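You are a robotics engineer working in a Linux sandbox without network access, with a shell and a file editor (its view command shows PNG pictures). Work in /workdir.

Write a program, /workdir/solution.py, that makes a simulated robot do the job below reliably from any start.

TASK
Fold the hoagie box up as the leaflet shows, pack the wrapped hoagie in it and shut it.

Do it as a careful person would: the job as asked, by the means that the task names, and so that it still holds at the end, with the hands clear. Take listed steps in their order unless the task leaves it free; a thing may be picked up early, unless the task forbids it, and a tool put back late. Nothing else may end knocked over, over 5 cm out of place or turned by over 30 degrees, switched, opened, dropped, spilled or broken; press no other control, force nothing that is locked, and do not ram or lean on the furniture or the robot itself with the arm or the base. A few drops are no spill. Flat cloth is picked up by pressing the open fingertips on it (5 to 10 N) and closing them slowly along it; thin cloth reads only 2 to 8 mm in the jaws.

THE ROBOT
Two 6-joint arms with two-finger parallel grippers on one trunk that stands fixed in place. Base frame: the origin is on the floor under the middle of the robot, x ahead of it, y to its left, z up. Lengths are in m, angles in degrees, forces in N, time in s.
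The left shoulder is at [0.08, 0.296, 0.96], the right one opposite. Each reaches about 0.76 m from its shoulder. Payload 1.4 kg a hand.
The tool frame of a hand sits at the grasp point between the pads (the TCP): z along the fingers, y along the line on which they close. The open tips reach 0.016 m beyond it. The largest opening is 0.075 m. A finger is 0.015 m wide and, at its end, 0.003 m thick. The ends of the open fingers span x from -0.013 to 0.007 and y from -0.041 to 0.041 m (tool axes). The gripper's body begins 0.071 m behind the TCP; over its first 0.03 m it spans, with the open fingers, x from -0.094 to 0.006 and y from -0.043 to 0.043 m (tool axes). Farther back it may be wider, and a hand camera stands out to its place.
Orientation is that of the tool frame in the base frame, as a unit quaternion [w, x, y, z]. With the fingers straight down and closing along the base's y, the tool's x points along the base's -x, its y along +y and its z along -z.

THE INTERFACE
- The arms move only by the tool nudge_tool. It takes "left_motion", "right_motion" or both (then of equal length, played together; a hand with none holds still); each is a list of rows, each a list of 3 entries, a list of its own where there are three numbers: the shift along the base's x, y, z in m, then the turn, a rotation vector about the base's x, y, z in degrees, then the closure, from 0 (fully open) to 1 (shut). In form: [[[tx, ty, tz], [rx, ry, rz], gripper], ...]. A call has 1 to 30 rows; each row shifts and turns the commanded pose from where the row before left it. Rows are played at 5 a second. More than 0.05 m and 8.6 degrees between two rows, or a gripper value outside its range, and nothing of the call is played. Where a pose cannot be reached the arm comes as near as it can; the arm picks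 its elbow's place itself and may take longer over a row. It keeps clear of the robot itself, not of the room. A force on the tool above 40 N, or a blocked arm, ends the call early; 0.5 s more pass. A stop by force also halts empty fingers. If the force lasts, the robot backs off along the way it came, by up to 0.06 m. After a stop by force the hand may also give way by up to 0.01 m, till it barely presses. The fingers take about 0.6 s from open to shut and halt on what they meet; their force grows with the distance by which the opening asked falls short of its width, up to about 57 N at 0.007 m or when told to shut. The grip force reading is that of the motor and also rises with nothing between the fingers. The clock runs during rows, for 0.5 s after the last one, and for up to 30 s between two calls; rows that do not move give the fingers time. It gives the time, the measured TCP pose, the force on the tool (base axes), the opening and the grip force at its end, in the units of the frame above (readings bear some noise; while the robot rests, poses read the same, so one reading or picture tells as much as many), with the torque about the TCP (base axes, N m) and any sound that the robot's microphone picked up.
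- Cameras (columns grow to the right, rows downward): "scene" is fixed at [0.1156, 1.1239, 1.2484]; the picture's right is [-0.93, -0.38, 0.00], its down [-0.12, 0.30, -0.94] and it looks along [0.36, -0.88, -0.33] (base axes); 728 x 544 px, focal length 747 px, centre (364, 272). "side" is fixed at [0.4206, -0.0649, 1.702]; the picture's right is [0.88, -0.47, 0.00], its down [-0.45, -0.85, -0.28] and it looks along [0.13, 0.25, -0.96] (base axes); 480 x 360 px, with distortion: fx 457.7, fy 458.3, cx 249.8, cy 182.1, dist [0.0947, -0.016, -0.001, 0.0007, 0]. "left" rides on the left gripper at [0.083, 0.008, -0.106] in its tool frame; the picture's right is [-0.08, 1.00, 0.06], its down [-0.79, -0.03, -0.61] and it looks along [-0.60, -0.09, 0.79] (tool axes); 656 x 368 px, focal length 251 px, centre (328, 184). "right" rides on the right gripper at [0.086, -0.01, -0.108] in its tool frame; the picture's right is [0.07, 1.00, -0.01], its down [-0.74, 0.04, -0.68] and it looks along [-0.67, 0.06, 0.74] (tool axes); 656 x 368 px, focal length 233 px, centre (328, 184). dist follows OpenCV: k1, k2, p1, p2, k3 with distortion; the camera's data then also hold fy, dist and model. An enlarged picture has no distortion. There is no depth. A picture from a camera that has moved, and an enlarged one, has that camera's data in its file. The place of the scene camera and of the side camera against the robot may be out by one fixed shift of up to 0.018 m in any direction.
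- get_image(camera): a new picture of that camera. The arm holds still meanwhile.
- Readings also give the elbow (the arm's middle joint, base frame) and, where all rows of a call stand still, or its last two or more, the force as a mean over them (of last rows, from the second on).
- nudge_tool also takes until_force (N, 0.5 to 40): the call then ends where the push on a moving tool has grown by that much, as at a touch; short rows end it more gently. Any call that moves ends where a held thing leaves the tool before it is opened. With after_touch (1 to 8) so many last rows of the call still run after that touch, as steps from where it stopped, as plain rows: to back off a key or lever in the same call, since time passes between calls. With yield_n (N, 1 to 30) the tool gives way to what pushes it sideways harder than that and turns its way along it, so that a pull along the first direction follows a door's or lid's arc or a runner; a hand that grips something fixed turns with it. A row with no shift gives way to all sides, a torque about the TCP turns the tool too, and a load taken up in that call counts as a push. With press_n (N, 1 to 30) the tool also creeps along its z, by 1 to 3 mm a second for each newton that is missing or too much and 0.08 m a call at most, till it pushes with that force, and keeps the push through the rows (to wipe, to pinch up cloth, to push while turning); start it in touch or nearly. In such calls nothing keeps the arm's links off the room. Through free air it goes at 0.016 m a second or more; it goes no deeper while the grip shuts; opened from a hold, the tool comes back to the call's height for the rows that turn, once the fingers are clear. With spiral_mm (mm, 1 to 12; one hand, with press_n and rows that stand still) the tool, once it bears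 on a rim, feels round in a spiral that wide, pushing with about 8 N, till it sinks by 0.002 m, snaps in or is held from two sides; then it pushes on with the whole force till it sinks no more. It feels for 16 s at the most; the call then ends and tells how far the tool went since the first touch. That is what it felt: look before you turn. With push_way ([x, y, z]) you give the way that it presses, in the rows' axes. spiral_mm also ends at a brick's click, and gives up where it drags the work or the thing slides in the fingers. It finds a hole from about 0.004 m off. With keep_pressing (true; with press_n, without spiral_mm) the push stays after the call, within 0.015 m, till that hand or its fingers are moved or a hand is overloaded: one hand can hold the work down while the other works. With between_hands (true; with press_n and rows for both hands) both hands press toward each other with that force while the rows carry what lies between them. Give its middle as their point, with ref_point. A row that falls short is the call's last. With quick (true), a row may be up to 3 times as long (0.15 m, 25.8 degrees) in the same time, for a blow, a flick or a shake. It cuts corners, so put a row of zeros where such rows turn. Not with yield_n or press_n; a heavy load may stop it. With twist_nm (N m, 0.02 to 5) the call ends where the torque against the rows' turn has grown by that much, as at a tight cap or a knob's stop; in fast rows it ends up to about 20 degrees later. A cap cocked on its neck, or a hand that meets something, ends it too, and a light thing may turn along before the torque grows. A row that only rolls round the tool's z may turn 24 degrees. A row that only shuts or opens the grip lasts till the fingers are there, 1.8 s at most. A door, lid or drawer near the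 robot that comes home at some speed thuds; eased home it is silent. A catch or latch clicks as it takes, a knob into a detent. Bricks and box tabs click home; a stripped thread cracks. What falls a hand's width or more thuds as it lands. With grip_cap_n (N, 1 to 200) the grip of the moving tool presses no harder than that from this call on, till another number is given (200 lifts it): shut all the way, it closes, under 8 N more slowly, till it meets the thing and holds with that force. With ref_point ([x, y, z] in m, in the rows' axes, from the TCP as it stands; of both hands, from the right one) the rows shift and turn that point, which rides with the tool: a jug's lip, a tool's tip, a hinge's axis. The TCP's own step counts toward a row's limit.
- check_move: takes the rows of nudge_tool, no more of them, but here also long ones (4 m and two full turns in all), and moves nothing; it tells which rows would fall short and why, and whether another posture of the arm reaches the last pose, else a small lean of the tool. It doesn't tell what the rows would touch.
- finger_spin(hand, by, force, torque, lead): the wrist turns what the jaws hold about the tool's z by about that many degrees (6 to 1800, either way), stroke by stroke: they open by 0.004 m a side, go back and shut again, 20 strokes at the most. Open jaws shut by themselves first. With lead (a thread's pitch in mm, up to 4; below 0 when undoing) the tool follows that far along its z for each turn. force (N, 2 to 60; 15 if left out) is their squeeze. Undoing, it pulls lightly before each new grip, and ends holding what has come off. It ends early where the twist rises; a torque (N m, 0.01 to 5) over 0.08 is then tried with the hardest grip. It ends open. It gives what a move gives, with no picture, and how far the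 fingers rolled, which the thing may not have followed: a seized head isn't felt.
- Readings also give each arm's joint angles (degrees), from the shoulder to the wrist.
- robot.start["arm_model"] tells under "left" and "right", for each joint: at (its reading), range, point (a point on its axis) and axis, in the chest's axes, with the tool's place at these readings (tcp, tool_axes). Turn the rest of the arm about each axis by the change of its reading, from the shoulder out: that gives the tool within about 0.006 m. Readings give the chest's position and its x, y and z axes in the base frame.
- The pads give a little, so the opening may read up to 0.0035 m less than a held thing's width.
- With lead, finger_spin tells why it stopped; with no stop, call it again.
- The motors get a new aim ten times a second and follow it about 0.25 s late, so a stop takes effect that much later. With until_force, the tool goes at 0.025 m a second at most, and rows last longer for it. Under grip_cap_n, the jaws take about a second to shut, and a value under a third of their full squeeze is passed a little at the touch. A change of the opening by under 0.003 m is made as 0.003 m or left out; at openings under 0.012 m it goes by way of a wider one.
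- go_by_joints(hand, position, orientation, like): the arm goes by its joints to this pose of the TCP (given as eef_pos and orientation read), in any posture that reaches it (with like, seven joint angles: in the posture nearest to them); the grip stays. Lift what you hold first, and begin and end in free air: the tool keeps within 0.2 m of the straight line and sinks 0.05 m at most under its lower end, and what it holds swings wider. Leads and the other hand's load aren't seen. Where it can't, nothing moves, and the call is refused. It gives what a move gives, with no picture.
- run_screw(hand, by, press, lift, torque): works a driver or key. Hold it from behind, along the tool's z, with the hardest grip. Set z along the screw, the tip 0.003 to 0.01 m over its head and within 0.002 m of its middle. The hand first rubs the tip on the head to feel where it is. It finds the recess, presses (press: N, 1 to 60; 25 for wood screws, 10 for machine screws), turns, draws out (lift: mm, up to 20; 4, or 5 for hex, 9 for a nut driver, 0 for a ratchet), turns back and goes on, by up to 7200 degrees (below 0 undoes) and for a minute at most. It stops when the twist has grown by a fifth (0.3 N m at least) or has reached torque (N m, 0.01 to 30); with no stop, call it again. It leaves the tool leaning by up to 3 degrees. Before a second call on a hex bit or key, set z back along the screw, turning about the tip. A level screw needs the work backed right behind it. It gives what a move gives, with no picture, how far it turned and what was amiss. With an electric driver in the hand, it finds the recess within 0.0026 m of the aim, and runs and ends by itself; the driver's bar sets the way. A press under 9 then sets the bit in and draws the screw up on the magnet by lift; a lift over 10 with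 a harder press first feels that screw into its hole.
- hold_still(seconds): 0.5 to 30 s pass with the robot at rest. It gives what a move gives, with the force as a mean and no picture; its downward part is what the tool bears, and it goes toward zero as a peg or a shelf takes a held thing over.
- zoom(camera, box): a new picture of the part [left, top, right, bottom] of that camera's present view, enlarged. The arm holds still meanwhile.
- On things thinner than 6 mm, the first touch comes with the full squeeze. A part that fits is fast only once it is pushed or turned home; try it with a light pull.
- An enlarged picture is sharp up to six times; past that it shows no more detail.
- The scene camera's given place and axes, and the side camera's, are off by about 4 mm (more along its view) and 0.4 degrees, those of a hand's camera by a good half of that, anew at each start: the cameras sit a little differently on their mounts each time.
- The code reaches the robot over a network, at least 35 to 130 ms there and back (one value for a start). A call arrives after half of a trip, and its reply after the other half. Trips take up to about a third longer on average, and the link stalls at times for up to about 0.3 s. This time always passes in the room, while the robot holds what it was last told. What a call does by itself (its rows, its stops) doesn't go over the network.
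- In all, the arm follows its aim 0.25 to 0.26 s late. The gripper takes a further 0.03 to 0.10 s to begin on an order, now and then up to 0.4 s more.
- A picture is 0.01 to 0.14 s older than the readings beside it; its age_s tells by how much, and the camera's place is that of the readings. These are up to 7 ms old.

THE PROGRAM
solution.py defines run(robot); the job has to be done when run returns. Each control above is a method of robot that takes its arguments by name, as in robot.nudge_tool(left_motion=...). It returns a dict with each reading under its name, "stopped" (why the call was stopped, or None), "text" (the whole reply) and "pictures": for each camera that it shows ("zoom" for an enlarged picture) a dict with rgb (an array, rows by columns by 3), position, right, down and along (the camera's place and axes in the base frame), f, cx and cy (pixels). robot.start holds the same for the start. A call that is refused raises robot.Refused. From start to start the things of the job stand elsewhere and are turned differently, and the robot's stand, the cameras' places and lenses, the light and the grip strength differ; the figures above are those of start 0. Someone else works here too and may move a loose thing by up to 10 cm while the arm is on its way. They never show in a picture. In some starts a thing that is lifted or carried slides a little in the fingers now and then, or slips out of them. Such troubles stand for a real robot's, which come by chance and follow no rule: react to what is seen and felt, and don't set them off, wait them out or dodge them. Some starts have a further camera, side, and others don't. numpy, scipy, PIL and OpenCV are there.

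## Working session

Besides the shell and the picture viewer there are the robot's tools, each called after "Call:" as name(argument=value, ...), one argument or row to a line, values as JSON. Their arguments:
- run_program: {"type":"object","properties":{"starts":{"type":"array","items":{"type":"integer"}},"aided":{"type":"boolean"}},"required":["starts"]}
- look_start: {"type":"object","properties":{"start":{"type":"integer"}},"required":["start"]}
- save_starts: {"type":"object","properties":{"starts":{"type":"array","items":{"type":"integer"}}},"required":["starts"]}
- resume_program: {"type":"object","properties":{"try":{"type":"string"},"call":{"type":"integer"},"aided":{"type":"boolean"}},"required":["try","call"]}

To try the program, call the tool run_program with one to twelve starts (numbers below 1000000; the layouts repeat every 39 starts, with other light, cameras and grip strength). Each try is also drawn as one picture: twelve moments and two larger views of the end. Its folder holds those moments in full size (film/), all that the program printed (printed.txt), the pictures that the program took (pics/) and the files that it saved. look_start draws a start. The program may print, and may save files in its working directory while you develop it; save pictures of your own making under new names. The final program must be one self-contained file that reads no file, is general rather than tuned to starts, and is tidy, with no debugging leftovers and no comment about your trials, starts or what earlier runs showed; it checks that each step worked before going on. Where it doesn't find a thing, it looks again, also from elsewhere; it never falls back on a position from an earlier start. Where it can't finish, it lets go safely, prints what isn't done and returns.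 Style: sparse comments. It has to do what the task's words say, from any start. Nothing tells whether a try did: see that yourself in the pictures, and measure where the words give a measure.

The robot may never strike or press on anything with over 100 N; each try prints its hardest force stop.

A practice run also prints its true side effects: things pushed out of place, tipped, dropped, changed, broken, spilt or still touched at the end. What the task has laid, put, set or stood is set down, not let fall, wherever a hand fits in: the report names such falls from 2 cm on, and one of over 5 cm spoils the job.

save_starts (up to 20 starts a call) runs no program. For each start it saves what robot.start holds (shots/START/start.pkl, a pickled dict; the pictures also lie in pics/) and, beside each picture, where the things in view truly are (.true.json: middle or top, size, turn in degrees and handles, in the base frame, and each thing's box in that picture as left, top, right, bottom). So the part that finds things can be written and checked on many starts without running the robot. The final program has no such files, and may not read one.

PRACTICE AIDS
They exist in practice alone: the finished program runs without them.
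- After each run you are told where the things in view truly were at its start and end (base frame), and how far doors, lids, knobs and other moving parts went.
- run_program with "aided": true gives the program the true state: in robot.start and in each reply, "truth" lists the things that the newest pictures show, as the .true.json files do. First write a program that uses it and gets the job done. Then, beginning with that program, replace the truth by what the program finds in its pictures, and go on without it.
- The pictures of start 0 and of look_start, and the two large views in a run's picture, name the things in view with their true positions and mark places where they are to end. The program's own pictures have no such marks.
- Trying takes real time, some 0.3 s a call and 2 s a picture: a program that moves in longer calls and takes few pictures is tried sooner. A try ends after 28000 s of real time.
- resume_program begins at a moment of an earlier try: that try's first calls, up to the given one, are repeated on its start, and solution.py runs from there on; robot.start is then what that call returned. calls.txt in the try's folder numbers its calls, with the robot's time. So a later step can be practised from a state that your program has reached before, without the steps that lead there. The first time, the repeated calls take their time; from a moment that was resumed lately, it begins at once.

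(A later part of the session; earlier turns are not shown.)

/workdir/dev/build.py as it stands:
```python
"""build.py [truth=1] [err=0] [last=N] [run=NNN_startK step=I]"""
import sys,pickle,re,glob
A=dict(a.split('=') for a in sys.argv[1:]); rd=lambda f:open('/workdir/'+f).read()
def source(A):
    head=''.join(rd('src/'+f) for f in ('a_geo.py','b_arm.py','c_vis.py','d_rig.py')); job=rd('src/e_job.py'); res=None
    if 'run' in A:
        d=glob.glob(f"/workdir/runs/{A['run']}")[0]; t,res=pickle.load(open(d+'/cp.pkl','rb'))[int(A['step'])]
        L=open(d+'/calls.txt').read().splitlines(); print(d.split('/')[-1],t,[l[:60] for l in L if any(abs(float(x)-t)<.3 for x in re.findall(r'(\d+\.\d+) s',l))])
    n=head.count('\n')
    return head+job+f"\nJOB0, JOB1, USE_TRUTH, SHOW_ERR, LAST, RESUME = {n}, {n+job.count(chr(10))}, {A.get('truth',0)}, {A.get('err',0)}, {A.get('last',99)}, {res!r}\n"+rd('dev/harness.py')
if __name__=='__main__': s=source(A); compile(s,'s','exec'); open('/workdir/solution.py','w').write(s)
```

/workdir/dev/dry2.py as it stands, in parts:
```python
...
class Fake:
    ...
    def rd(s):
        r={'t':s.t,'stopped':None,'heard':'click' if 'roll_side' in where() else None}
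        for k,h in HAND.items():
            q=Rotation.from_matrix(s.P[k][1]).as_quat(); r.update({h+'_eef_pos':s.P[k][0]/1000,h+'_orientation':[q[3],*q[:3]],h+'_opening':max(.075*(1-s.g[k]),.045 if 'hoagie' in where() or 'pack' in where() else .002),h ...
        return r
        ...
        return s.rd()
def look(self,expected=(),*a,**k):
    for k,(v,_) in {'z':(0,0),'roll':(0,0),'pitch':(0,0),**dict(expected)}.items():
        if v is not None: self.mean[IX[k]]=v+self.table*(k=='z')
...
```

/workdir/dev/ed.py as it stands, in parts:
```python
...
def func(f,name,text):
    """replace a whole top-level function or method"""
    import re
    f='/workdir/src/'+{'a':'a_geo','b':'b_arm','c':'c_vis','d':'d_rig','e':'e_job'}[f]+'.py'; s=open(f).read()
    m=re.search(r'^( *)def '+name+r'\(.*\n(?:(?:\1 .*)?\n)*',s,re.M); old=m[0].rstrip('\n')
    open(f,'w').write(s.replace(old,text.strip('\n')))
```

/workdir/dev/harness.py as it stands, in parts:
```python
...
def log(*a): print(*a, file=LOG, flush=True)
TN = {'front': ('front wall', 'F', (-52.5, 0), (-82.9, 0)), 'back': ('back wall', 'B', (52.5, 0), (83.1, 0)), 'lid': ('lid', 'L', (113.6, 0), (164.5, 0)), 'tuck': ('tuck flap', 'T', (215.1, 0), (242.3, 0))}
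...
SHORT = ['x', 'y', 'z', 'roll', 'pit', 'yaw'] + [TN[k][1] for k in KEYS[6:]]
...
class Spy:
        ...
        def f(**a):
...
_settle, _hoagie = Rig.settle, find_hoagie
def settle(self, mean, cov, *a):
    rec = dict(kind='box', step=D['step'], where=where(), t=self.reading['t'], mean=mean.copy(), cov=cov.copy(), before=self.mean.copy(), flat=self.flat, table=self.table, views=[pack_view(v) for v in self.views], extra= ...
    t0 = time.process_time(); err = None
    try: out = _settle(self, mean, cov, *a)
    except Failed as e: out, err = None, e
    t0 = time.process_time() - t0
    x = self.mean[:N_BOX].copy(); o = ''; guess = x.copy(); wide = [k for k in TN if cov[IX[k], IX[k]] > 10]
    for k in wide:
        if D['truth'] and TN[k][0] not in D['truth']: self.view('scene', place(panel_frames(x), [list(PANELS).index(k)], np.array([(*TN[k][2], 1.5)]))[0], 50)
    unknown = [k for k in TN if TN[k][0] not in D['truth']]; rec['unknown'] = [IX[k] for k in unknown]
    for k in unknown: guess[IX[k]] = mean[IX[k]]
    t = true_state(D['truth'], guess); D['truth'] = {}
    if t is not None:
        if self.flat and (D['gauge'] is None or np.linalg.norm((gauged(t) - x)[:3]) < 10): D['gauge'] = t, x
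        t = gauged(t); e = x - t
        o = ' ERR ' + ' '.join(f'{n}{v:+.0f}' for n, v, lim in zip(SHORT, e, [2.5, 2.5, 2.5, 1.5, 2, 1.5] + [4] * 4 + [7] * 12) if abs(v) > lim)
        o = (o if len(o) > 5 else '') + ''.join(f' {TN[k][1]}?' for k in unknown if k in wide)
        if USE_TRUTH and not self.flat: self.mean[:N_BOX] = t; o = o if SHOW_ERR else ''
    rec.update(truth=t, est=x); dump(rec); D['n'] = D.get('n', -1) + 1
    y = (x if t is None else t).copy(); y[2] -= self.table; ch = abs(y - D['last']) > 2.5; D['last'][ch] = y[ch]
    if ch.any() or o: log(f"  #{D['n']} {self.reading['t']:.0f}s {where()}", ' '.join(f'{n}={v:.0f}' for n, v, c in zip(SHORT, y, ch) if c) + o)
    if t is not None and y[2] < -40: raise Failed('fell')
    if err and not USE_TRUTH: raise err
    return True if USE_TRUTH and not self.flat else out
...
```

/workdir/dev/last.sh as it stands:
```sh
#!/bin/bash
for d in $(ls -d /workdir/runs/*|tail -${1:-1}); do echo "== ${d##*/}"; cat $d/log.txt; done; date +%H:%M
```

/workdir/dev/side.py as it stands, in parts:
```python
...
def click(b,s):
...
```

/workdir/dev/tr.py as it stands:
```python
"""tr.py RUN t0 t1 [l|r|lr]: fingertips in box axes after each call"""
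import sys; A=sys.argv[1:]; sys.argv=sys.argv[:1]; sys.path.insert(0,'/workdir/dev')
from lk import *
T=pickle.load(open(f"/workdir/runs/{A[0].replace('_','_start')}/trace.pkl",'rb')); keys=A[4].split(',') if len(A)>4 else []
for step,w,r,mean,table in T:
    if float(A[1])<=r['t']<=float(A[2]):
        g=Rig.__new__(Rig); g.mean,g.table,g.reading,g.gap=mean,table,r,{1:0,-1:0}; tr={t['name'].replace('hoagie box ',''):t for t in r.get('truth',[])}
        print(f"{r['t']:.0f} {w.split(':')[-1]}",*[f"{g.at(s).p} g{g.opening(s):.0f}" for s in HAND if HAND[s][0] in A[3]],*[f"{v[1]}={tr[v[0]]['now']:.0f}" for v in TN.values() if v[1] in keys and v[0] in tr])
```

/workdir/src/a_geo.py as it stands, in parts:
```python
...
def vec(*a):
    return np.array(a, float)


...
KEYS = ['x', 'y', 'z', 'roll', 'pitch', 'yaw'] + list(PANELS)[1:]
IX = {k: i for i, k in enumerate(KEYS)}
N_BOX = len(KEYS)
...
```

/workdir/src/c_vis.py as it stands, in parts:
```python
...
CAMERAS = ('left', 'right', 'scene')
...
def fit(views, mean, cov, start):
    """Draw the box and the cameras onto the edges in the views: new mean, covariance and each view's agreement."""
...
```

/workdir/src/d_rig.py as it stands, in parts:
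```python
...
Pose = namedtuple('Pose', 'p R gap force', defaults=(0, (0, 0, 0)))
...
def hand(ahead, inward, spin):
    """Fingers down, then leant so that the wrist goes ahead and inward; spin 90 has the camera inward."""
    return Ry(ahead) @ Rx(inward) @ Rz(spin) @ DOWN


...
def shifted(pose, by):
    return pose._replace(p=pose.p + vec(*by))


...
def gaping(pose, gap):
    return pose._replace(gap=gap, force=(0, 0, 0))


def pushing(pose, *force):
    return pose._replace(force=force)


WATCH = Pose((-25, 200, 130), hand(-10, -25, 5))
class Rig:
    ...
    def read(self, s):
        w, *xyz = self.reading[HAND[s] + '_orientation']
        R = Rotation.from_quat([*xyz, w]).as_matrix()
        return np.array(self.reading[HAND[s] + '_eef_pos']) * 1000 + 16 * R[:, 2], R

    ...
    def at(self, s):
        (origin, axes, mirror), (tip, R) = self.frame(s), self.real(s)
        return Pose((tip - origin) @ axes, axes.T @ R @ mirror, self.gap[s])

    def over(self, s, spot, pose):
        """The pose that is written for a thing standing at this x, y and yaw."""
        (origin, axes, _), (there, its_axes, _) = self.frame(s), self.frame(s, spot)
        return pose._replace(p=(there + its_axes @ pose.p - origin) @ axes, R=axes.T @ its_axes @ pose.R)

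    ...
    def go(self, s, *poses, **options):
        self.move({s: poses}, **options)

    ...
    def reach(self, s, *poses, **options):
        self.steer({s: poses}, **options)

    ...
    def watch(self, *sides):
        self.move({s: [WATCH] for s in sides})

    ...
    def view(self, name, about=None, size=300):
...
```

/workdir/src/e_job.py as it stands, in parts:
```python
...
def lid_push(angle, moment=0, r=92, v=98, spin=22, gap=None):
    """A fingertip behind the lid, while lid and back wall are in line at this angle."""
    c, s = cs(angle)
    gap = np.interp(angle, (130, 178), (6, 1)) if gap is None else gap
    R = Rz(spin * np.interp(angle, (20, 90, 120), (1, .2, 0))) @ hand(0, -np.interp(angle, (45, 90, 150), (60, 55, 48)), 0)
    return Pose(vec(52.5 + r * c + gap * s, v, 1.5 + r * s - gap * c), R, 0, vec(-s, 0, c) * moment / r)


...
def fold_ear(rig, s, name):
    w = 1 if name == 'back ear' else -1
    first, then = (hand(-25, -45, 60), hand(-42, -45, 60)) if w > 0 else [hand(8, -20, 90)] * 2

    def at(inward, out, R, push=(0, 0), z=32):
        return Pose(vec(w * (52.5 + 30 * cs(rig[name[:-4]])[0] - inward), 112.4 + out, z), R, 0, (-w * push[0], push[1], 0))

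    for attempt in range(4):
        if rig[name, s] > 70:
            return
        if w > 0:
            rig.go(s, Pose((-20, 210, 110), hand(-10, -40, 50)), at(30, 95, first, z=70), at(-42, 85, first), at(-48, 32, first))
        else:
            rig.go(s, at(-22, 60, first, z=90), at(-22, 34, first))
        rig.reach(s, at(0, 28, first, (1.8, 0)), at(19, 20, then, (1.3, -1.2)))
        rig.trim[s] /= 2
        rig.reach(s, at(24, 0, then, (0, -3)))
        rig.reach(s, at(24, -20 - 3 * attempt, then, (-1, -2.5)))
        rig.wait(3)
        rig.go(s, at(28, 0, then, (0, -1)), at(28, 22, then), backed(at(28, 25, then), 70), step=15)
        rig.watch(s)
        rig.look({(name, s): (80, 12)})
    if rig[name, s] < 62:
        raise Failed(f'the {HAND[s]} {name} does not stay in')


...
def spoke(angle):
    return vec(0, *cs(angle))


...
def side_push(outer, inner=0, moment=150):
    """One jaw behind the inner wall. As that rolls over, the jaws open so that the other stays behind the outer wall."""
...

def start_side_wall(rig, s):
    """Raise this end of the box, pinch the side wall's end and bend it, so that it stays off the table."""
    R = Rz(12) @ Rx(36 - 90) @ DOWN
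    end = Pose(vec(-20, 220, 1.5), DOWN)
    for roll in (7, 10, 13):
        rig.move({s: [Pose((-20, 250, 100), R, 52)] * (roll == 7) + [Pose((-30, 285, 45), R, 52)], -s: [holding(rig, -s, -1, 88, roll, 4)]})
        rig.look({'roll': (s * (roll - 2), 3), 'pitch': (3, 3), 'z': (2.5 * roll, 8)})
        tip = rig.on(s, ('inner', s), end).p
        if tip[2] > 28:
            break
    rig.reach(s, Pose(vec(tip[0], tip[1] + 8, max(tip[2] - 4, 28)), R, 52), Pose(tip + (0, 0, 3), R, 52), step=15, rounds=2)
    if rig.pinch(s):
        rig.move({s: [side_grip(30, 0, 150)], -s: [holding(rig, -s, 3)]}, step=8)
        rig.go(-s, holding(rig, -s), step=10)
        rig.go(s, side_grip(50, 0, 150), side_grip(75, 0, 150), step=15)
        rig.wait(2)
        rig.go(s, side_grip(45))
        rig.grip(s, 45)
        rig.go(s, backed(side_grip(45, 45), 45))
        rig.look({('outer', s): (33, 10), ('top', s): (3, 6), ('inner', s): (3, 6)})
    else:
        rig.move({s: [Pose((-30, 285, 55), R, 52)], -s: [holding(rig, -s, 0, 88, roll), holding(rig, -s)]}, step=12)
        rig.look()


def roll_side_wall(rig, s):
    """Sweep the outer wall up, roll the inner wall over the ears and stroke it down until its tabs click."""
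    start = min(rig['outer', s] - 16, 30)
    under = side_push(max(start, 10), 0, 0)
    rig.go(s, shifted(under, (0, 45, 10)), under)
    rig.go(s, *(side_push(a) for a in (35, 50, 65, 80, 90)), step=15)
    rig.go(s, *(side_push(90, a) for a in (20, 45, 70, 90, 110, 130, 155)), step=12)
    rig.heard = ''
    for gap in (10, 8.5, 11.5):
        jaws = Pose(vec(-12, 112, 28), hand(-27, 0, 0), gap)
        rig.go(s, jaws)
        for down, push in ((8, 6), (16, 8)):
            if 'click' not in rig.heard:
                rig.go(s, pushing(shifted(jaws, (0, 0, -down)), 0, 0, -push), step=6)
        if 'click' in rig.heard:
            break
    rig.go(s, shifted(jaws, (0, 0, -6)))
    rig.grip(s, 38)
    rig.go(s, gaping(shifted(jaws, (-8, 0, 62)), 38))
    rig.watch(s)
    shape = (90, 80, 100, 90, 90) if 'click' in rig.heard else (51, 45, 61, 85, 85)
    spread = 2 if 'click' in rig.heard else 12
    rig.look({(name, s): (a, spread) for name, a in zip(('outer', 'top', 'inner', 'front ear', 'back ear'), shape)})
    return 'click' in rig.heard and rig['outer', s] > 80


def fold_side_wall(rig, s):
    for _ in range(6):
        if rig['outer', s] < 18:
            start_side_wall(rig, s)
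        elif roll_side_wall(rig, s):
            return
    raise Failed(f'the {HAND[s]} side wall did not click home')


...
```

```bash
cd /workdir && python3 - <<'E'
import sys; sys.path.insert(0,'dev'); from ed import *
sub('e',"rig.reach(s, at(24, -20 - 3 * attempt, then, (-1, -2.5)))","rig.reach(s, at(22, -21 - 3 * attempt, then, (-1, -2.5), z=23 - 8 * w))",
"""def roll_side_wall(""",'''def right_back_wall(rig, s):
    """Where the back wall leans out, its ear stands too high for the side wall to roll over."""
    behind = rig['back'] + .6 * rig['lid'] - 12
    way = [lid_push(95, 0, 140, 200), lid_push(behind, 0, 140, 195), lid_push(behind, 0, 140, 98)]
    rig.go(s, *way)
    rig.reach(s, lid_push(90, 150, 140), rounds=2)
    rig.go(s, lid_push(70, 0, 140), lid_push(70, 0, 140, 195), way[0], WATCH)
    rig.look({'back': (87, 5), 'lid': (None, 5)})


def roll_side_wall(''',"""            start_side_wall(rig, s)
        elif roll_side_wall(rig, s):
            return
""","""            start_side_wall(rig, s)
            continue
        if rig['back'] < 87:
            right_back_wall(rig, s)
        if roll_side_wall(rig, s):
            return
""")
E
python3 dev/dry2.py 10 2>&1 | grep -e fold_ear -e right_back; python3 dev/build.py truth=1 err=1 run=074_start10 step=6
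```

```text
074_start10 195.6 ['174 195.6 s nudge_tool', '175 195.7 s get_image']
```

Call:
resume_program(
  try="074_start10",
  call=174,
  aided=true,
)

```text
start 10: the program ran to its end; ended at 516 s after 249 calls; force stops 0; side effects: hoagie box front is still touched; picture: runs/076_start10/film.png
truly, at the start (base frame, m): hoagie box middle [0.439, 0.093, 0.732], turned -92.0 degrees; wrapped hoagie middle [0.616, -0.139, 0.753], turned -10.0 degrees; hoagie box inside top [0.443, 0.093, 0.733], turned -92.0 degrees; hoagie box right front ear middle [0.353, -0.04, 0.732], turned to -0.0 degrees (shut 90.0, open 0.0); hoagie box right inner wall middle [0.432, -0.12, 0.732], turned to 0.0 degrees (shut 90.0, open 0.0); hoagie box right wall top middle [0.433, -0.087, 0.732], turned to 0.0 degrees (shut 90.0, open 0.0); hoagie box right outer wall middle [0.435, -0.053, 0.732], turned to 0.0 degrees (shut 90.0, open 0.0); hoagie box left front ear middle [0.362, 0.231, 0.732], turned to -0.0 degrees (shut 90.0, open 0.0); hoagie box front wall middle [0.357, 0.096, 0.732], turned to -0.0 degrees (shut 90.0, open 0.0); hoagie box left outer wall middle [0.444, 0.24, 0.732], turned to -0.0 degrees (shut 90.0, open 0.0); hoagie box right back ear middle [0.516, -0.045, 0.732], turned to 0.0 degrees (shut 90.0, open 0.0); hoagie box left wall top middle [0.445, 0.273, 0.732], turned to 0.0 degrees (shut 90.0, open 0.0); hoagie box left inner wall middle [0.446, 0.307, 0.732], turned to 0.0 degrees (shut 90.0, open 0.0); hoagie box left back ear middle [0.525, 0.226, 0.732], turned to 0.0 degrees (shut 90.0, open 0.0); hoagie box back wall middle [0.522, 0.09, 0.732], turned to -0.0 degrees (shut 90.0, open 0.0); hoagie box right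 lid wing middle [0.6, -0.039, 0.732], turned to 0.0 degrees (shut 90.0, open 0.0)
truly, at the end (base frame, m): hoagie box middle [0.401, 0.009, 0.732], turned -90.0 degrees; wrapped hoagie middle [0.62, -0.192, 0.753], turned 9.0 degrees; hoagie box inside top [0.405, 0.009, 0.733], turned -90.0 degrees; hoagie box front wall middle [0.348, 0.008, 0.762], turned to 88.8 degrees (shut 90.0, open 0.0); hoagie box right front ear middle [0.372, -0.107, 0.761], turned to 82.3 degrees (shut 90.0, open 0.0); hoagie box right back ear middle [0.431, -0.106, 0.76], turned to 84.5 degrees (shut 90.0, open 0.0); hoagie box back wall middle [0.453, 0.009, 0.762], turned to 91.2 degrees (shut 90.0, open 0.0); hoagie box right outer wall middle [0.402, -0.138, 0.732], turned to 0.4 degrees (shut 90.0, open 0.0); hoagie box left lid wing middle [0.459, 0.136, 0.843], turned to 1.6 degrees (shut 90.0, open 0.0); hoagie box left wall top middle [0.4, 0.121, 0.794], turned to 73.6 degrees (shut 90.0, open 0.0); hoagie box lid middle [0.461, 0.009, 0.843], turned to -10.5 degrees (shut 90.0, open 0.0); hoagie box left outer wall middle [0.4, 0.125, 0.762], turned to 89.8 degrees (shut 90.0, open 0.0); hoagie box left front ear middle [0.37, 0.121, 0.761], turned to 89.5 degrees (shut 90.0, open 0.0); hoagie box right wall top middle [0.403, -0.172, 0.732], turned to 0.0 degrees (shut 90.0, open 0.0); hoagie box right lid wing middle [0.462, -0.118, 0.843], turned to 0.0 degrees (shut 90.0, open 0.0); hoagie box left inner wall middle [0.4, 0.118, 0.765], turned to 105.4 degrees (shut 90.0, open 0.0)
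truly, parts that move: hoagie box right front ear turns from 90 (shut) to 0 (open) degrees: -0 at the start, -0 to 149 on the way, 82.3 at the end; hoagie box right inner wall turns from 90 (shut) to 0 (open) degrees: 0 at the start, 0 to 0 on the way, -0 at the end; hoagie box right wall top turns from 90 (shut) to 0 (open) degrees: 0 at the start, 0 to 0.1 on the way, 0 at the end; hoagie box right outer wall turns from 90 (shut) to 0 (open) degrees: 0 at the start, 0 to 4.8 on the way, 0.4 at the end; hoagie box left front ear turns from 90 (shut) to 0 (open) degrees: -0 at the start, -0 to 148.3 on the way, 89.5 at the end; hoagie box front wall turns from 90 (shut) to 0 (open) degrees: -0 at the start, -0 to 107.2 on the way, 88.8 at the end; hoagie box left outer wall turns from 90 (shut) to 0 (open) degrees: -0 at the start, -6.6 to 90.1 on the way, 89.8 at the end; hoagie box right back ear turns from 90 (shut) to 0 (open) degrees: 0 at the start, -29.3 to 148.8 on the way, 84.5 at the end
```

```bash
cd /workdir && dev/last.sh
```

```text
== 076_start10
[6] folding the left back ear
  #0 214s flatten_wing:402 x=402 y=6 F=88 B=92 L=-14 lbe=-34 lw=-3 rbe=-29
  #1 217s fold_back_ear:502 F=107 B=86
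  #2 237s fold_ear:378 B=83 lbe=80
  #3 240s fold_back_ear:508 F=89
[7] changing hands
  #4 248s leave_front:347 F=63 F?
  #5 258s take_front:327 F=91
[8] folding the right back ear
  #7 262s fold_back_ear:502 F=106
  #8 284s fold_ear:378 B=79 rbe=85
  #9 286s fold_back_ear:508 F=88
[9] folding the right front ear
  #10 308s fold_ear:378 rfe=82
[10] changing hands
  #11 317s leave_front:347 F=63
  #12 326s take_front:327 F=91
[11] folding the left front ear
  #14 350s fold_ear:378 lfe=81
[12] folding the left side wall
  #15 353s start_side_wall:429 y=3 z=17 roll=5 pit=8 F=83 ro=5
  #16 370s start_side_wall:442 y=7 z=-0 roll=-0 pit=0 F=88 lo=38 li=5 ro=1 ERR y-4
  #17 380s right_back_wall:455 B=93 L=-10 lw=3 lo=34 ERR y-3 lw-8
    STOP roll_side_wall:471 stopped in row 1 (left hand): the held thing left the tool; the commanded p
  #18 409s roll_side_wall:480 lfe=90 lbe=85 lo=90 lt=74 li=106 ERR y-5 lfe-12 lo-53 li-45 lbe?
  #19 436s roll_side_wall:480  ERR y-4 lfe-11 lo-53 li-45 lbe?
  #20 462s roll_side_wall:480  ERR y-4 lfe-9 lbe+9 lo-54 lt-17 li-34 lbe?
  #21 488s roll_side_wall:480 y=10 ERR y-5 lfe-12 lbe+13 lo-53 li-44 lbe?
  #22 515s roll_side_wall:480  ERR y-3 lfe-11 lo-54 lt-22 li-31 lbe?
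FAILED [12] the left side wall did not click home 515s
11:44
```

```bash
cd /workdir && python3 dev/tr.py 076_10 382 409 l B,F,lo,lt,li; sed -n 14,36p dev/side.py; grep -h -B6 -A1 "click" runs/05[456]*/log.txt | cut -c1-150 | head -40
```

```text
383 462 [-16 221 29] g0 F=88 B=93 lo=34 lt=-0 li=5
386 463 [-16 119 110] g0 F=88 B=92 lo=82 lt=6 li=11
389 464 [-14 114 27] g32 F=88 B=91 lo=89 lt=83 li=84
390 468 [-15 111 29] g10 F=88 B=91 lo=90 lt=69 li=109
391 471 [-15 111 29] g10 F=88 B=91 lo=90 lt=69 li=109
395 471 [-14 111 21] g10 F=88 B=91 lo=90 lt=69 li=109
396 471 [-18 110 5] g9 F=88 B=91 lo=90 lt=73 li=107
397 468 [-19 112 8] g9 F=89 B=91 lo=90 lt=73 li=107
399 471 [-22 112 6] g9 F=89 B=91 lo=90 lt=73 li=107
400 471 [-22 112 5] g9 F=89 B=91 lo=90 lt=73 li=107
401 468 [-15 112 23] g12 F=89 B=91 lo=90 lt=72 li=108
403 471 [-22 113 12] g12 F=89 B=91 lo=90 lt=74 li=106
404 471 [-21 113 4] g12 F=89 B=91 lo=90 lt=74 li=106
405 474 [-16 110 19] g12 F=89 B=91 lo=90 lt=74 li=106
406 475 [-16 112 18] g38 F=89 B=91 lo=90 lt=74 li=106
408 476 [-22 115 87] g38 F=89 B=91 lo=90 lt=74 li=106
    mv(b,s,[P(45,u=-20),P(45,g=.4,u=-20)]); mv(b,s,[P(45,g=.4,back=45,u=-20)]); b.st('off',[]); b.frame(); b.hint(**{h[0]+'o':25})
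    q=chainpose(15); mv(b,s,[(q[0]+[0,45,10],q[1],1),q])
    mv(b,s,[chainpose(a,M=.15) for a in (35,50,65,80,90)],step=15); b.st('90',[]); assert ang(b,h[0]+'o',90)>70
    C=lambda e,**k:chainpose(90,e,M=.15,back=np.interp(e,[110,150],[128,120]),**k)
    mv(b,s,[C(e) for e in (20,45,70,90,110,130,155)],step=12); b.st('roll',[h]); R=C(180)[1]
    click(b,s)
def click(b,s):
    h=HAND[s]; R=O(-27,0,0)
    for w in (10,8.5,11.5):
        g=1-w/75
        for i in range(3):
            mv(b,s,[([-12,112,28],R,g)]); b.st(f'w{w}',[h]); log(b.r[h+'_opening'],b.r[h+'_gripper_force'])
            if not b.r['stopped']: break
        for z,N in ((20,6),(12,8)):
            mv(b,s,[([-12,112,z],R,g,np.array([0,0,-N]))],step=6); b.st(f'z{z}',[h]); log(b.r[h+'_opening'],b.r[h+'_gripper_force'])
            if 'heard' in b.r: break
        if 'heard' in b.r: break
    mv(b,s,[([-12,112,22],R,g)]); mv(b,s,[([-12,112,24],R,.5)],grip_cap_n=200); mv(b,s,[([-20,112,90],R,.5)]); b.st('loose',[]); assert ang(b,h[0]+'o',90)>80
    b.hint(**{h[0]+k:90 for k in ('o','t','i','fe','be')})
def servo(b,s,Q,n=3,tol=2.5,cor=None,lim=22,step=10):
    h=HAND[s]; cor=np.zeros(3) if cor is None else cor
    for i in range(n):
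        mv(b,s,[(np.array(q[0],float)+cor,*q[1:]) for q in (Q if i==0 else Q[-1:])],step=step)
w10 t280.8 R[-18 -112 29] d[0 0 0] f[-0 -1 -2] | F=91.0 B=88.1 Lid=-11.0 rfe=89.7 lbe=89.5 rbe=89.7 lo=89.6 ro=90.2 lt=79.7 rt=69.8 li=99.5 ri=110.2 |
0.0099 3.2
w10 t281.6 R[-16 -112 29] d[4 0 -1] f[-2 -2 2] | rt=71.1 ri=109.0 | box[2 0 1] y-99 t0
0.0099 4.5
z20 t283.3 R[-16 -112 23] d[-13 -12 -16] f[-1 -0 7] | rt=77.0 ri=103.3 | box[2 0 1] y-99 t0
0.0101 4.7
z12 t284.5 R[-16 -112 13] d[-18 -16 -16] f[-0 0 6] | B=88.9 rt=80.0 ri=100.4 | box[2 0 1] y-99 t0 heard:click, click
0.0099 4.2
```

```bash
cd /workdir && python3 - <<'E'
import sys; sys.path.insert(0,'dev'); from ed import *
func('e','roll_side_wall','''
def side_cradle(outer, lean):
    """Open jaws around a side wall that is already curled, the lower one behind the outer wall."""
    R = hand(np.interp(outer, (20, 60), (0, -32)), -lean, 0)
    return Pose(vec(-15, 115.7, 1.5) + 45 * spoke(outer) - 5 * spoke(outer + 90) - 34 * R[:, 1], R, 68, 2.5 * spoke(outer + 90))


def roll_side_wall(rig, s):
    """Sweep the outer wall up, roll the inner wall over the ears, stroke it down and press its tabs home."""
    start = max(rig['outer', s] - 16, 10)
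    if rig['top', s] + rig['inner', s] < 50:
        under = side_push(min(start, 30), 0, 0)
        rig.go(s, shifted(under, (0, 45, 90)), shifted(under, (0, 45, 10)), under)
        rig.go(s, *(side_push(a) for a in (35, 50, 65, 80, 90)), step=15)
        rig.go(s, *(side_push(90, a) for a in (20, 45, 70, 90, 110, 130, 155)), step=12)
    else:
        under = gaping(side_cradle(start, 50), 68)
        rig.go(s, shifted(under, (0, 50, 60)), shifted(under, (0, 40, 10)), under)
        rig.go(s, side_cradle(start / 2 + 45, 48), side_cradle(90, 45), *(side_push(90, a) for a in (110, 130, 155)), step=12)
    rig.heard = ''
    jaws = Pose(vec(-12, 112, 28), hand(-27, 0, 0), 10)
    rig.go(s, jaws)
    rig.go(s, pushing(shifted(jaws, (0, 0, -12)), 0, 0, -6), step=5)
    top = Pose(vec(-15, rig.at(s).p[1] - 2, 65), jaws.R, 3.5)
    rig.go(s, gaping(shifted(jaws, (0, 0, -12)), 24), gaping(shifted(top, (0, 2, 16)), 24))
    for across, push in ((0, 12), (-3, 16), (3, 20)):
        if 'click' not in rig.heard:
            rig.reach(s, shifted(top, (0, across, 9)))
            rig.reach(s, shifted(top, (0, across, 0)), pushing(shifted(top, (0, across, 0)), 0, 0, -push), step=6, rounds=1)
            rig.go(s, shifted(top, (0, across, 20)))
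    rig.watch(s)
    shape = (90, 80, 100, 90, 90) if 'click' in rig.heard else (51, 45, 61, 85, 85)
    spread = 2 if 'click' in rig.heard else 12
    rig.look({(name, s): (a, spread) for name, a in zip(('outer', 'top', 'inner', 'front ear', 'back ear'), shape)})
    return 'click' in rig.heard and rig['outer', s] > 80
''')
E
python3 dev/dry2.py 10 2>&1 | grep -e roll_side -e right_back; python3 dev/build.py truth=1 err=1 run=076_start10 step=12
```

```text
076_start10 349.8 ['295 349.8 s nudge_tool', '296 349.9 s get_image']
```

Call:
resume_program(
  try="076_start10",
  call=295,
  aided=true,
)

```text
start 10: the program ran to its end; ended at 644 s after 204 calls; force stops 0; side effects: hoagie box front is still touched; hoagie box right inner is still touched; picture: runs/077_start10/film.png
truly, at the start (base frame, m): hoagie box middle [0.439, 0.093, 0.732], turned -92.0 degrees; wrapped hoagie middle [0.616, -0.139, 0.753], turned -10.0 degrees; hoagie box inside top [0.443, 0.093, 0.733], turned -92.0 degrees; hoagie box right front ear middle [0.353, -0.04, 0.732], turned to -0.0 degrees (shut 90.0, open 0.0); hoagie box right inner wall middle [0.432, -0.12, 0.732], turned to 0.0 degrees (shut 90.0, open 0.0); hoagie box right wall top middle [0.433, -0.087, 0.732], turned to 0.0 degrees (shut 90.0, open 0.0); hoagie box right outer wall middle [0.435, -0.053, 0.732], turned to 0.0 degrees (shut 90.0, open 0.0); hoagie box left front ear middle [0.362, 0.231, 0.732], turned to -0.0 degrees (shut 90.0, open 0.0); hoagie box front wall middle [0.357, 0.096, 0.732], turned to -0.0 degrees (shut 90.0, open 0.0); hoagie box left outer wall middle [0.444, 0.24, 0.732], turned to -0.0 degrees (shut 90.0, open 0.0); hoagie box right back ear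 middle [0.516, -0.045, 0.732], turned to 0.0 degrees (shut 90.0, open 0.0); hoagie box left wall top middle [0.445, 0.273, 0.732], turned to 0.0 degrees (shut 90.0, open 0.0); hoagie box left inner wall middle [0.446, 0.307, 0.732], turned to 0.0 degrees (shut 90.0, open 0.0); hoagie box left back ear middle [0.525, 0.226, 0.732], turned to 0.0 degrees (shut 90.0, open 0.0); hoagie box back wall middle [0.522, 0.09, 0.732], turned to -0.0 degrees (shut 90.0, open 0.0); hoagie box right lid wing middle [0.6, -0.039, 0.732], turned to 0.0 degrees (shut 90.0, open 0.0)
truly, at the end (base frame, m): hoagie box middle [0.414, -0.032, 0.763], turned -92.0 degrees; wrapped hoagie middle [0.62, -0.192, 0.753], turned 9.0 degrees; hoagie box inside top [0.418, -0.032, 0.765], turned -92.0 degrees; hoagie box right inner wall middle [0.408, -0.197, 0.876], turned to 15.0 degrees (shut 90.0, open 0.0); hoagie box right wall top middle [0.408, -0.181, 0.847], turned to -6.5 degrees (shut 90.0, open 0.0); hoagie box right outer wall middle [0.41, -0.161, 0.819], turned to 39.7 degrees (shut 90.0, open 0.0); hoagie box front wall middle [0.359, -0.023, 0.791], turned to 86.5 degrees (shut 90.0, open 0.0); hoagie box left front ear middle [0.385, 0.085, 0.762], turned to 89.4 degrees (shut 90.0, open 0.0); hoagie box right front ear middle [0.379, -0.135, 0.823], turned to 82.7 degrees (shut 90.0, open 0.0); hoagie box left inner wall middle [0.416, 0.081, 0.765], turned to 98.8 degrees (shut 90.0, open 0.0); hoagie box left wall top middle [0.416, 0.093, 0.793], turned to 80.4 degrees (shut 90.0, open 0.0); hoagie box right back ear middle [0.439, -0.135, 0.822], turned to 85.7 degrees (shut 90.0, open 0.0); hoagie box left outer wall middle [0.417, 0.088, 0.762], turned to 89.6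 degrees (shut 90.0, open 0.0); hoagie box right lid wing middle [0.471, -0.126, 0.905], turned to 0.4 degrees (shut 90.0, open 0.0); hoagie box back wall middle [0.466, -0.025, 0.794], turned to 90.5 degrees (shut 90.0, open 0.0); hoagie box lid middle [0.475, -0.004, 0.872], turned to -12.3 degrees (shut 90.0, open 0.0)
truly, parts that move: hoagie box right front ear turns from 90 (shut) to 0 (open) degrees: -0 at the start, -0 to 149 on the way, 82.7 at the end; hoagie box right inner wall turns from 90 (shut) to 0 (open) degrees: 0 at the start, 0 to 143.1 on the way, 15 at the end; hoagie box right wall top turns from 90 (shut) to 0 (open) degrees: 0 at the start, -28.3 to 91.3 on the way, -6.5 at the end; hoagie box right outer wall turns from 90 (shut) to 0 (open) degrees: 0 at the start, -3.3 to 90.6 on the way, 39.7 at the end; hoagie box left front ear turns from 90 (shut) to 0 (open) degrees: -0 at the start, -0 to 148.3 on the way, 89.4 at the end; hoagie box front wall turns from 90 (shut) to 0 (open) degrees: -0 at the start, -0 to 107.2 on the way, 86.5 at the end; hoagie box left outer wall turns from 90 (shut) to 0 (open) degrees: -0 at the start, -4.8 to 89.9 on the way, 89.6 at the end; hoagie box right back ear turns from 90 (shut) to 0 (open) degrees: 0 at the start, -29.3 to 148.8 on the way, 85.7 at the end
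```

```bash
cd /workdir && dev/last.sh
```

```text
== 077_start10
[12] folding the left side wall
  #0 352s start_side_wall:429 x=404 z=17 roll=5 pit=8 F=83 B=79 L=-14 lfe=81 lbe=80 lw=-3 rfe=82 rbe=85 ro=5
  #1 369s start_side_wall:442 y=8 z=-0 roll=0 pit=0 F=88 lo=38 li=4 ro=1 ERR y-4
  #2 380s right_back_wall:455 B=93 L=-10 lw=3 lo=34 ERR y-3 lw-8
    STOP roll_side_wall:478 stopped in row 2 (left hand): the held thing left the tool; the commanded p
    HEARD roll_side_wall:485 click, click
  #3 404s roll_side_wall:490 lfe=90 lbe=90 lo=90 lt=81 li=99 ERR y-3
[13] changing hands
  #4 413s leave_front:347  F?
[14] folding the right side wall
  #7 426s start_side_wall:429 x=400 z=23 roll=-6 pit=3
  #8 442s start_side_wall:442 z=-0 roll=0 pit=-0 ro=38 ri=4
  #9 481s roll_side_wall:490 ro=46 rt=46 ri=61 ERR rbe+8 rt-19 ri+15 rbe?
    STOP roll_side_wall:484 stopped in row 1 (right hand): the held thing left the tool; the commanded 
  #10 520s roll_side_wall:490 rfe=85 ro=39 rt=5 ri=71 ERR rfe-8 rt+19 ri-19 rfe? rbe?
    STOP roll_side_wall:485 stopped in row 3 (right hand): the held thing left the tool; the commanded 
  #11 560s roll_side_wall:490 x=407 y=-65 z=33 roll=-14 pit=-6 yaw=-6 L=-14 rfe=88 rbe=89 ro=78 rt=-26 ri=141 ERR x-3 y+69 z-33 roll+14 pit+5 yaw+3 F-6 ro-17 rt+76 ri-81
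  #12 595s roll_side_wall:490 x=419 y=2 z=1 roll=-0 pit=-2 yaw=1 rfe=77 rbe=85 ro=20 rt=6 ri=82 ERR x-3 y-55 ro+40 rt+30 rbe? ro?
    STOP roll_side_wall:481 stopped in row 5 (right hand): the held thing left the tool; the commanded 
    STOP roll_side_wall:484 stopped in row 2 (right hand): the held thing left the tool; the commanded 
    STOP roll_side_wall:484 stopped in row 1 (right hand): the held thing left the tool; the commanded 
    STOP roll_side_wall:484 stopped in row 1 (right hand): the held thing left the tool; the commanded 
  #13 643s roll_side_wall:490 x=412 y=-31 z=31 roll=-15 yaw=-1 rfe=83 ro=40 rt=-6 ri=15 ERR x+9 y+29 z-31 roll+14 yaw+6 lo+11 rfe+15 ro+20 rt+52 ri+62
FAILED [14] the right side wall did not click home 643s
12:07
```

```bash
cd /workdir && python3 dev/tr.py 077_10 386 402 l B,F,lo,lt,li; python3 dev/tr.py 077_10 447 464 r B,F,ro,rt,ri,rfe,rbe;  python3 dev/tr.py 077_10 482 502 r B,F,ro,rt,ri
```

```text
386 470 [-15 118 111] g0 F=88 B=92 lo=83 lt=5 li=10
389 471 [-15 114 28] g32 F=88 B=91 lo=89 lt=85 li=81
391 478 [-16 111 29] g10 F=88 B=91 lo=90 lt=69 li=109
392 478 [-16 111 29] g10 F=88 B=91 lo=90 lt=69 li=110
395 479 [-16 112 15] g10 F=88 B=91 lo=90 lt=75 li=105
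396 481 [-15 112 76] g24 F=88 B=91 lo=90 lt=75 li=104
398 484 [-13 110 75] g3 F=88 B=91 lo=90 lt=75 li=104
398 484 [-16 110 72] g3 F=88 B=91 lo=90 lt=75 li=104
402 485 [-18 111 64] g3 F=88 B=91 lo=90 lt=81 li=99
448 470 [-20 122 107] g0 F=88 B=91 rfe=89 rbe=89 ro=83 rt=5 ri=9
452 471 [-20 114 24] g32 F=88 B=91 rfe=89 rbe=89 ro=89 rt=91 ri=72
453 478 [-20 114 25] g11 F=88 B=91 rfe=90 rbe=90 ro=90 rt=70 ri=108
455 479 [-20 114 19] g10 F=88 B=91 rfe=90 rbe=90 ro=90 rt=70 ri=108
456 481 [-19 117 76] g24 F=88 B=91 rfe=86 rbe=87 ro=58 rt=47 ri=62
457 484 [-16 115 74] g3 F=88 B=91 rfe=84 rbe=87 ro=50 rt=48 ri=63
458 484 [-17 115 72] g3 F=88 B=91 rfe=84 rbe=87 ro=49 rt=49 ri=65
459 484 [-15 111 74] g3 F=88 B=91 rfe=84 rbe=87 ro=49 rt=49 ri=64
462 485 [-15 112 65] g3 F=88 B=91 rfe=85 rbe=87 ro=50 rt=50 ri=70
464 486 [-18 117 79] g3 F=88 B=91 rfe=84 rbe=87 ro=50 rt=46 ri=61
485 474 [-18 140 47] g68 F=88 B=91 ro=46 rt=46 ri=61
488 475 [-33 98 45] g47 F=91 B=91 ro=86 rt=-14 ri=130
489 478 [-32 96 46] g47 F=91 B=91 ro=87 rt=-13 ri=129
491 479 [-33 99 42] g43 F=91 B=91 ro=88 rt=-15 ri=132
493 481 [-32 95 61] g40 F=91 B=91 ro=89 rt=-14 ri=133
494 484 [-31 95 62] g38 F=91 B=91 ro=89 rt=-14 ri=135
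495 484 [-27 98 65] g35 F=91 B=91 ro=88 rt=-14 ri=138
496 484 [-10 107 75] g4 F=88 B=91 ro=61 rt=15 ri=90
498 484 [1 100 84] g4 F=88 B=91 ro=55 rt=15 ri=88
502 485 [-14 98 67] g4 F=88 B=91 ro=51 rt=21 ri=100
```

```bash
cd /workdir && python3 - <<'E'
import sys; sys.path.insert(0,'dev'); from ed import *
s=open('src/e_job.py').read(); a=s.index("    rig.heard = ''"); b=s.index("def fold_side_wall")
open('src/e_job.py','w').write(s[:a]+'''

def side_shape(s, *angles):
    return {(name, s): (a, 3) for name, a in zip(('outer', 'top', 'inner', 'front ear', 'back ear'), angles)}


def lock_side_wall(rig, s):
    """Squeeze and stroke the rolled wall until its tabs catch in their slots, then press them home from above."""
    rig.heard = ''
    jaws = Pose(vec(-12, 112, 28), hand(-27, 0, 0), 10)
    low = shifted(jaws, (0, 0, -14))
    for _ in range(4):
        rig.go(s, jaws)
        rig.reach(s, pushing(low, 0, 0, -6), step=5, rounds=2)
        rig.go(s, gaping(low, 6.5))
        rig.go(s, low, jaws, step=5)
        rig.reach(s, pushing(low, 0, 0, -6), step=5, rounds=2)
        top = Pose(vec(-15, rig.at(s).p[1] - 2, 65), jaws.R, 3.5)
        rig.go(s, gaping(low, 14), gaping(shifted(jaws, (0, 8, -6)), 40), step=5)
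        rig.look(side_shape(s, 90, 76, 104, 90, 90), side_shape(s, 68, 65, 100, 85, 85))
        if 'click' in rig.heard or rig['outer', s] > 84:
            break
    rig.go(s, gaping(shifted(top, (0, 8, 18)), 40))
    for across, push in ((0, 12), (-3, 16), (3, 20)):
        if 'click' not in rig.heard and rig['outer', s] > 84:
            rig.reach(s, shifted(top, (0, across, 9)))
            rig.reach(s, shifted(top, (0, across, 0)), pushing(shifted(top, (0, across, 0)), 0, 0, -push), step=6, rounds=1)
            rig.go(s, shifted(top, (0, across, 20)))
    rig.watch(s)
    rig.look(side_shape(s, 90, 80, 100, 90, 90), side_shape(s, 48, 46, 61, 84, 84))
    return 'click' in rig.heard and rig['outer', s] > 80


'''+s[b:])
sub('e','''"""Sweep the outer wall up, roll the inner wall over the ears, stroke it down and press its tabs home."""''','''"""Sweep the outer wall up and roll the inner wall over the ears."""''',
"""        if roll_side_wall(rig, s):
""","""        roll_side_wall(rig, s)
        if lock_side_wall(rig, s):
""","45 * spoke(outer) - 5 * spoke(outer + 90) - 34 * R[:, 1], R, 68,","50 * spoke(outer) - 5 * spoke(outer + 90) - 37 * R[:, 1], R, 74,",
"gaping(side_cradle(start, 50), 68)","gaping(side_cradle(start + 6, 64), 74)","side_cradle(start / 2 + 45, 48), side_cradle(90, 45),","side_cradle(start / 2 + 50, 64), side_cradle(92, 58), side_cradle(92, 35),")
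func('d','look','''
    def prior(self, expected, resting):
        spreads = {'x': (None, 7), 'y': (None, 7), 'yaw': (None, 3)}
        if not self.flat:
            spreads.update({key: (None, 3) for key in KEYS[6:]}, z=(0, 99), roll=(0, .4), pitch=(0, .7))
        mean, cov = self.mean.copy(), self.cov.copy()
        for key, (value, spread) in {**spreads, **expected}.items():
            i = IX[key]
            cov[i] = cov[:, i] = 0
            cov[i, i] = spread ** 2
            if value is not None:
                mean[i] = value + self.table * (key == 'z')
        if not self.flat and 'z' not in expected:
            height = np.zeros(len(mean))
            height[[IX['z'], IX['pitch']]] = 1, -resting / 58
            gain = cov @ height / (height @ cov @ height + .4)
            mean, cov = mean + gain * (self.table - height @ mean), cov - np.outer(gain, height @ cov)
        return mean, cov

    def look(self, *outcomes, resting=0):
        """Measure the box anew. Each outcome tells what may have changed, as key: (value or None, spread).
        A tilted box touches the table at u = resting."""
        priors = [self.prior(expected, resting) for expected in outcomes or [{}]]
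        self.views = [self.view(name, priors[0][0][:3] + vec(50, 0, 50)) for name in CAMERAS]
        self.settle(priors)
''')
func('d','settle','''
    def settle(self, priors):
        fits = [fit(self.views, mean, cov, mean) for mean, cov in priors]
        found, cov, _ = max(fits, key=lambda f: f[2].sum(0) @ (1, -.5))
        if self.flat:
            self.mean, self.cov, self.table = found, cov, found[2]
        else:
            self.mean[:N_BOX] = found[:N_BOX]
''')
sub('dev/harness.py',"def settle(self, mean, cov, *a):\n","def settle(self, priors, *a):\n    mean, cov = priors[0]\n","_settle(self, mean, cov, *a)","_settle(self, priors, *a)","extra=a)\n    t0","priors=priors)\n    t0",
"wide = [k for k in TN if cov[IX[k], IX[k]] > 10]","wide = [k for k in TN if cov[IX[k], IX[k]] > 40]")
sub('dev/dry2.py',"def look(self,expected=(),","def look(self,expected={},","'roll_side' in","'lock_side' in")
E
python3 dev/dry2.py 10 2>&1 | grep -e _side -e Error; python3 dev/build.py truth=1 err=1 run=077_start10 step=14
```

```text
077_start10 423.1 ['350 423.1 s nudge_tool', '351 423.2 s get_image', '352 423.4 s get_image']
```

Call:
resume_program(
  try="077_start10",
  call=350,
  aided=true,
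)

```text
start 10: the program ran to its end; ended at 657 s after 158 calls; force stops 0; side effects: none; picture: runs/078_start10/film.png
truly, at the start (base frame, m): hoagie box middle [0.439, 0.093, 0.732], turned -92.0 degrees; wrapped hoagie middle [0.616, -0.139, 0.753], turned -10.0 degrees; hoagie box inside top [0.443, 0.093, 0.733], turned -92.0 degrees; hoagie box right front ear middle [0.353, -0.04, 0.732], turned to -0.0 degrees (shut 90.0, open 0.0); hoagie box right inner wall middle [0.432, -0.12, 0.732], turned to 0.0 degrees (shut 90.0, open 0.0); hoagie box right wall top middle [0.433, -0.087, 0.732], turned to 0.0 degrees (shut 90.0, open 0.0); hoagie box right outer wall middle [0.435, -0.053, 0.732], turned to 0.0 degrees (shut 90.0, open 0.0); hoagie box left front ear middle [0.362, 0.231, 0.732], turned to -0.0 degrees (shut 90.0, open 0.0); hoagie box front wall middle [0.357, 0.096, 0.732], turned to -0.0 degrees (shut 90.0, open 0.0); hoagie box left outer wall middle [0.444, 0.24, 0.732], turned to -0.0 degrees (shut 90.0, open 0.0); hoagie box right back ear middle [0.516, -0.045, 0.732], turned to 0.0 degrees (shut 90.0, open 0.0); hoagie box left wall top middle [0.445, 0.273, 0.732], turned to 0.0 degrees (shut 90.0, open 0.0); hoagie box left inner wall middle [0.446, 0.307, 0.732], turned to 0.0 degrees (shut 90.0, open 0.0); hoagie box left back ear middle [0.525, 0.226, 0.732], turned to 0.0 degrees (shut 90.0, open 0.0); hoagie box back wall middle [0.522, 0.09, 0.732], turned to -0.0 degrees (shut 90.0, open 0.0); hoagie box right lid wing middle [0.6, -0.039, 0.732], turned to 0.0 degrees (shut 90.0, open 0.0)
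truly, at the end (base frame, m): hoagie box middle [0.389, 0.005, 0.732], turned -88.0 degrees; wrapped hoagie middle [0.389, 0.012, 0.756], turned 90.0 degrees; hoagie box left wall top middle [0.386, 0.118, 0.793], turned to 80.4 degrees (shut 90.0, open 0.0); hoagie box right wall top middle [0.393, -0.107, 0.793], turned to 80.3 degrees (shut 90.0, open 0.0); hoagie box left outer wall middle [0.386, 0.121, 0.762], turned to 89.6 degrees (shut 90.0, open 0.0); hoagie box left front ear middle [0.356, 0.117, 0.761], turned to 89.5 degrees (shut 90.0, open 0.0); hoagie box left inner wall middle [0.386, 0.114, 0.764], turned to 98.9 degrees (shut 90.0, open 0.0); hoagie box left lid wing middle [0.387, 0.108, 0.768], turned to 94.9 degrees (shut 90.0, open 0.0); hoagie box right outer wall middle [0.393, -0.111, 0.762], turned to 89.6 degrees (shut 90.0, open 0.0); hoagie box right front ear middle [0.363, -0.108, 0.761], turned to 89.5 degrees (shut 90.0, open 0.0); hoagie box left back ear middle [0.415, 0.119, 0.76], turned to 89.5 degrees (shut 90.0, open 0.0); hoagie box right inner wall middle [0.392, -0.104, 0.764], turned to 98.9 degrees (shut 90.0, open 0.0); hoagie box right lid wing middle [0.393, -0.097, 0.768], turned to 94.8 degrees (shut 90.0, open 0.0); hoagie box right back ear middle [0.421, -0.106, 0.76], turned to 89.5 degrees (shut 90.0, open 0.0); hoagie box lid middle [0.389, 0.005, 0.79], turned to 91.4 degrees (shut 90.0, open 0.0); hoagie box front wall middle [0.336, 0.004, 0.762], turned to 89.2 degrees (shut 90.0, open 0.0)
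truly, parts that move: hoagie box right front ear turns from 90 (shut) to 0 (open) degrees: -0 at the start, -0 to 89.5 on the way, 89.5 at the end; hoagie box right inner wall turns from 90 (shut) to 0 (open) degrees: 0 at the start, 0 to 109.1 on the way, 98.9 at the end; hoagie box right wall top turns from 90 (shut) to 0 (open) degrees: 0 at the start, -1.7 to 91 on the way, 80.3 at the end; hoagie box right outer wall turns from 90 (shut) to 0 (open) degrees: 0 at the start, -2.7 to 90 on the way, 89.6 at the end; hoagie box left front ear turns from 90 (shut) to 0 (open) degrees: -0 at the start, -0 to 89.5 on the way, 89.5 at the end; hoagie box front wall turns from 90 (shut) to 0 (open) degrees: -0 at the start, -0 to 92.7 on the way, 89.2 at the end; hoagie box left outer wall turns from 90 (shut) to 0 (open) degrees: -0 at the start, -4.8 to 89.9 on the way, 89.6 at the end; hoagie box right back ear turns from 90 (shut) to 0 (open) degrees: 0 at the start, 0 to 89.5 on the way, 89.5 at the end
```

```bash
cd /workdir && dev/last.sh
```

```text
== 078_start10
[14] folding the right side wall
  #0 425s start_side_wall:429 x=400 y=8 z=22 roll=-6 pit=3 F=89 B=91 L=-10 lfe=90 lbe=90 lo=90 lt=81 li=99 rfe=82 rbe=84
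  #1 442s start_side_wall:442 x=397 y=4 z=-0 roll=-0 pit=0 ro=39
    STOP lock_side_wall:489 stopped in row 2 (right hand): the held thing left the tool; the commanded 
  #2 468s lock_side_wall:495 rfe=90 rbe=90 ro=90 rt=78 ri=102
    HEARD lock_side_wall:502 click, click
  #3 478s lock_side_wall:505 rt=80
[15] letting go of the box
  #4 486s leave_front:347 ri=99
[16] packing the hoagie
  #5 hoagie [612 -193 9] err [-7 -3 -0 -0]
  #6 hoagie [614 -193 9] err [-5 -3 -0 -0]
  #7 524s pack:558 B=89 L=-14
[17] folding the wings
  #8 546s fold_wing:586 L=-5 lw=70 ERR rt-7
  #9 567s fold_wing:586 lw=162 rw=71 ERR rw-13
  #10 585s fold_wings:605 L=-12 lw=95 rw=95
[18] folding the tuck flap
  #11 604s fold_tuck:626 L=-9 T=44 ERR ro+7
[19] shutting the lid
  #12 614s shut:653 B=91 L=34 T=107 ERR lo+9
  #13 629s shut:658 L=65 T=114
  #14 657s shut:666 x=388 y=7 L=91 T=89 ERR L-8
ALL DONE 657s
12:20
```

```bash
cd /workdir && cat > dev/sum.py <<'E'
"""sum.py [N dirs] : short summary of the last runs"""
import sys,glob,re,collections
for d in sorted(glob.glob('/workdir/runs/*'))[-int(sys.argv[1]):]:
    L=open(d+'/log.txt').read().splitlines(); print('==',d.split('/')[-1],L[-1][:150])
    seq=[]
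    for l in L:
        m=re.match(r'  #\d+ (?:\d+s )?(\w+)',l)
        if l.startswith('['): seq.append([l[1:l.index(']')],0])
        elif m: seq[-1][1]+=1
    print('  looks',' '.join(f'{a}:{b}' for a,b in seq))
    C=collections.Counter(' '.join(l.split()[:2])+(' force' if 'force' in l else '') for l in L if re.match(r' +(STOP|SHORT|HEARD)',l) and not ('lock_side' in l and ('left the' in l or 'click' in l)))
    if C: print('  ',dict(C))
    if 'ALL DONE' not in L[-1]: print('\n'.join(l[:170] for l in L[-int(sys.argv[2]) if len(sys.argv)>2 else -6:-1]))
E
python3 dev/build.py truth=1 err=1
```

```text
(no output)
```

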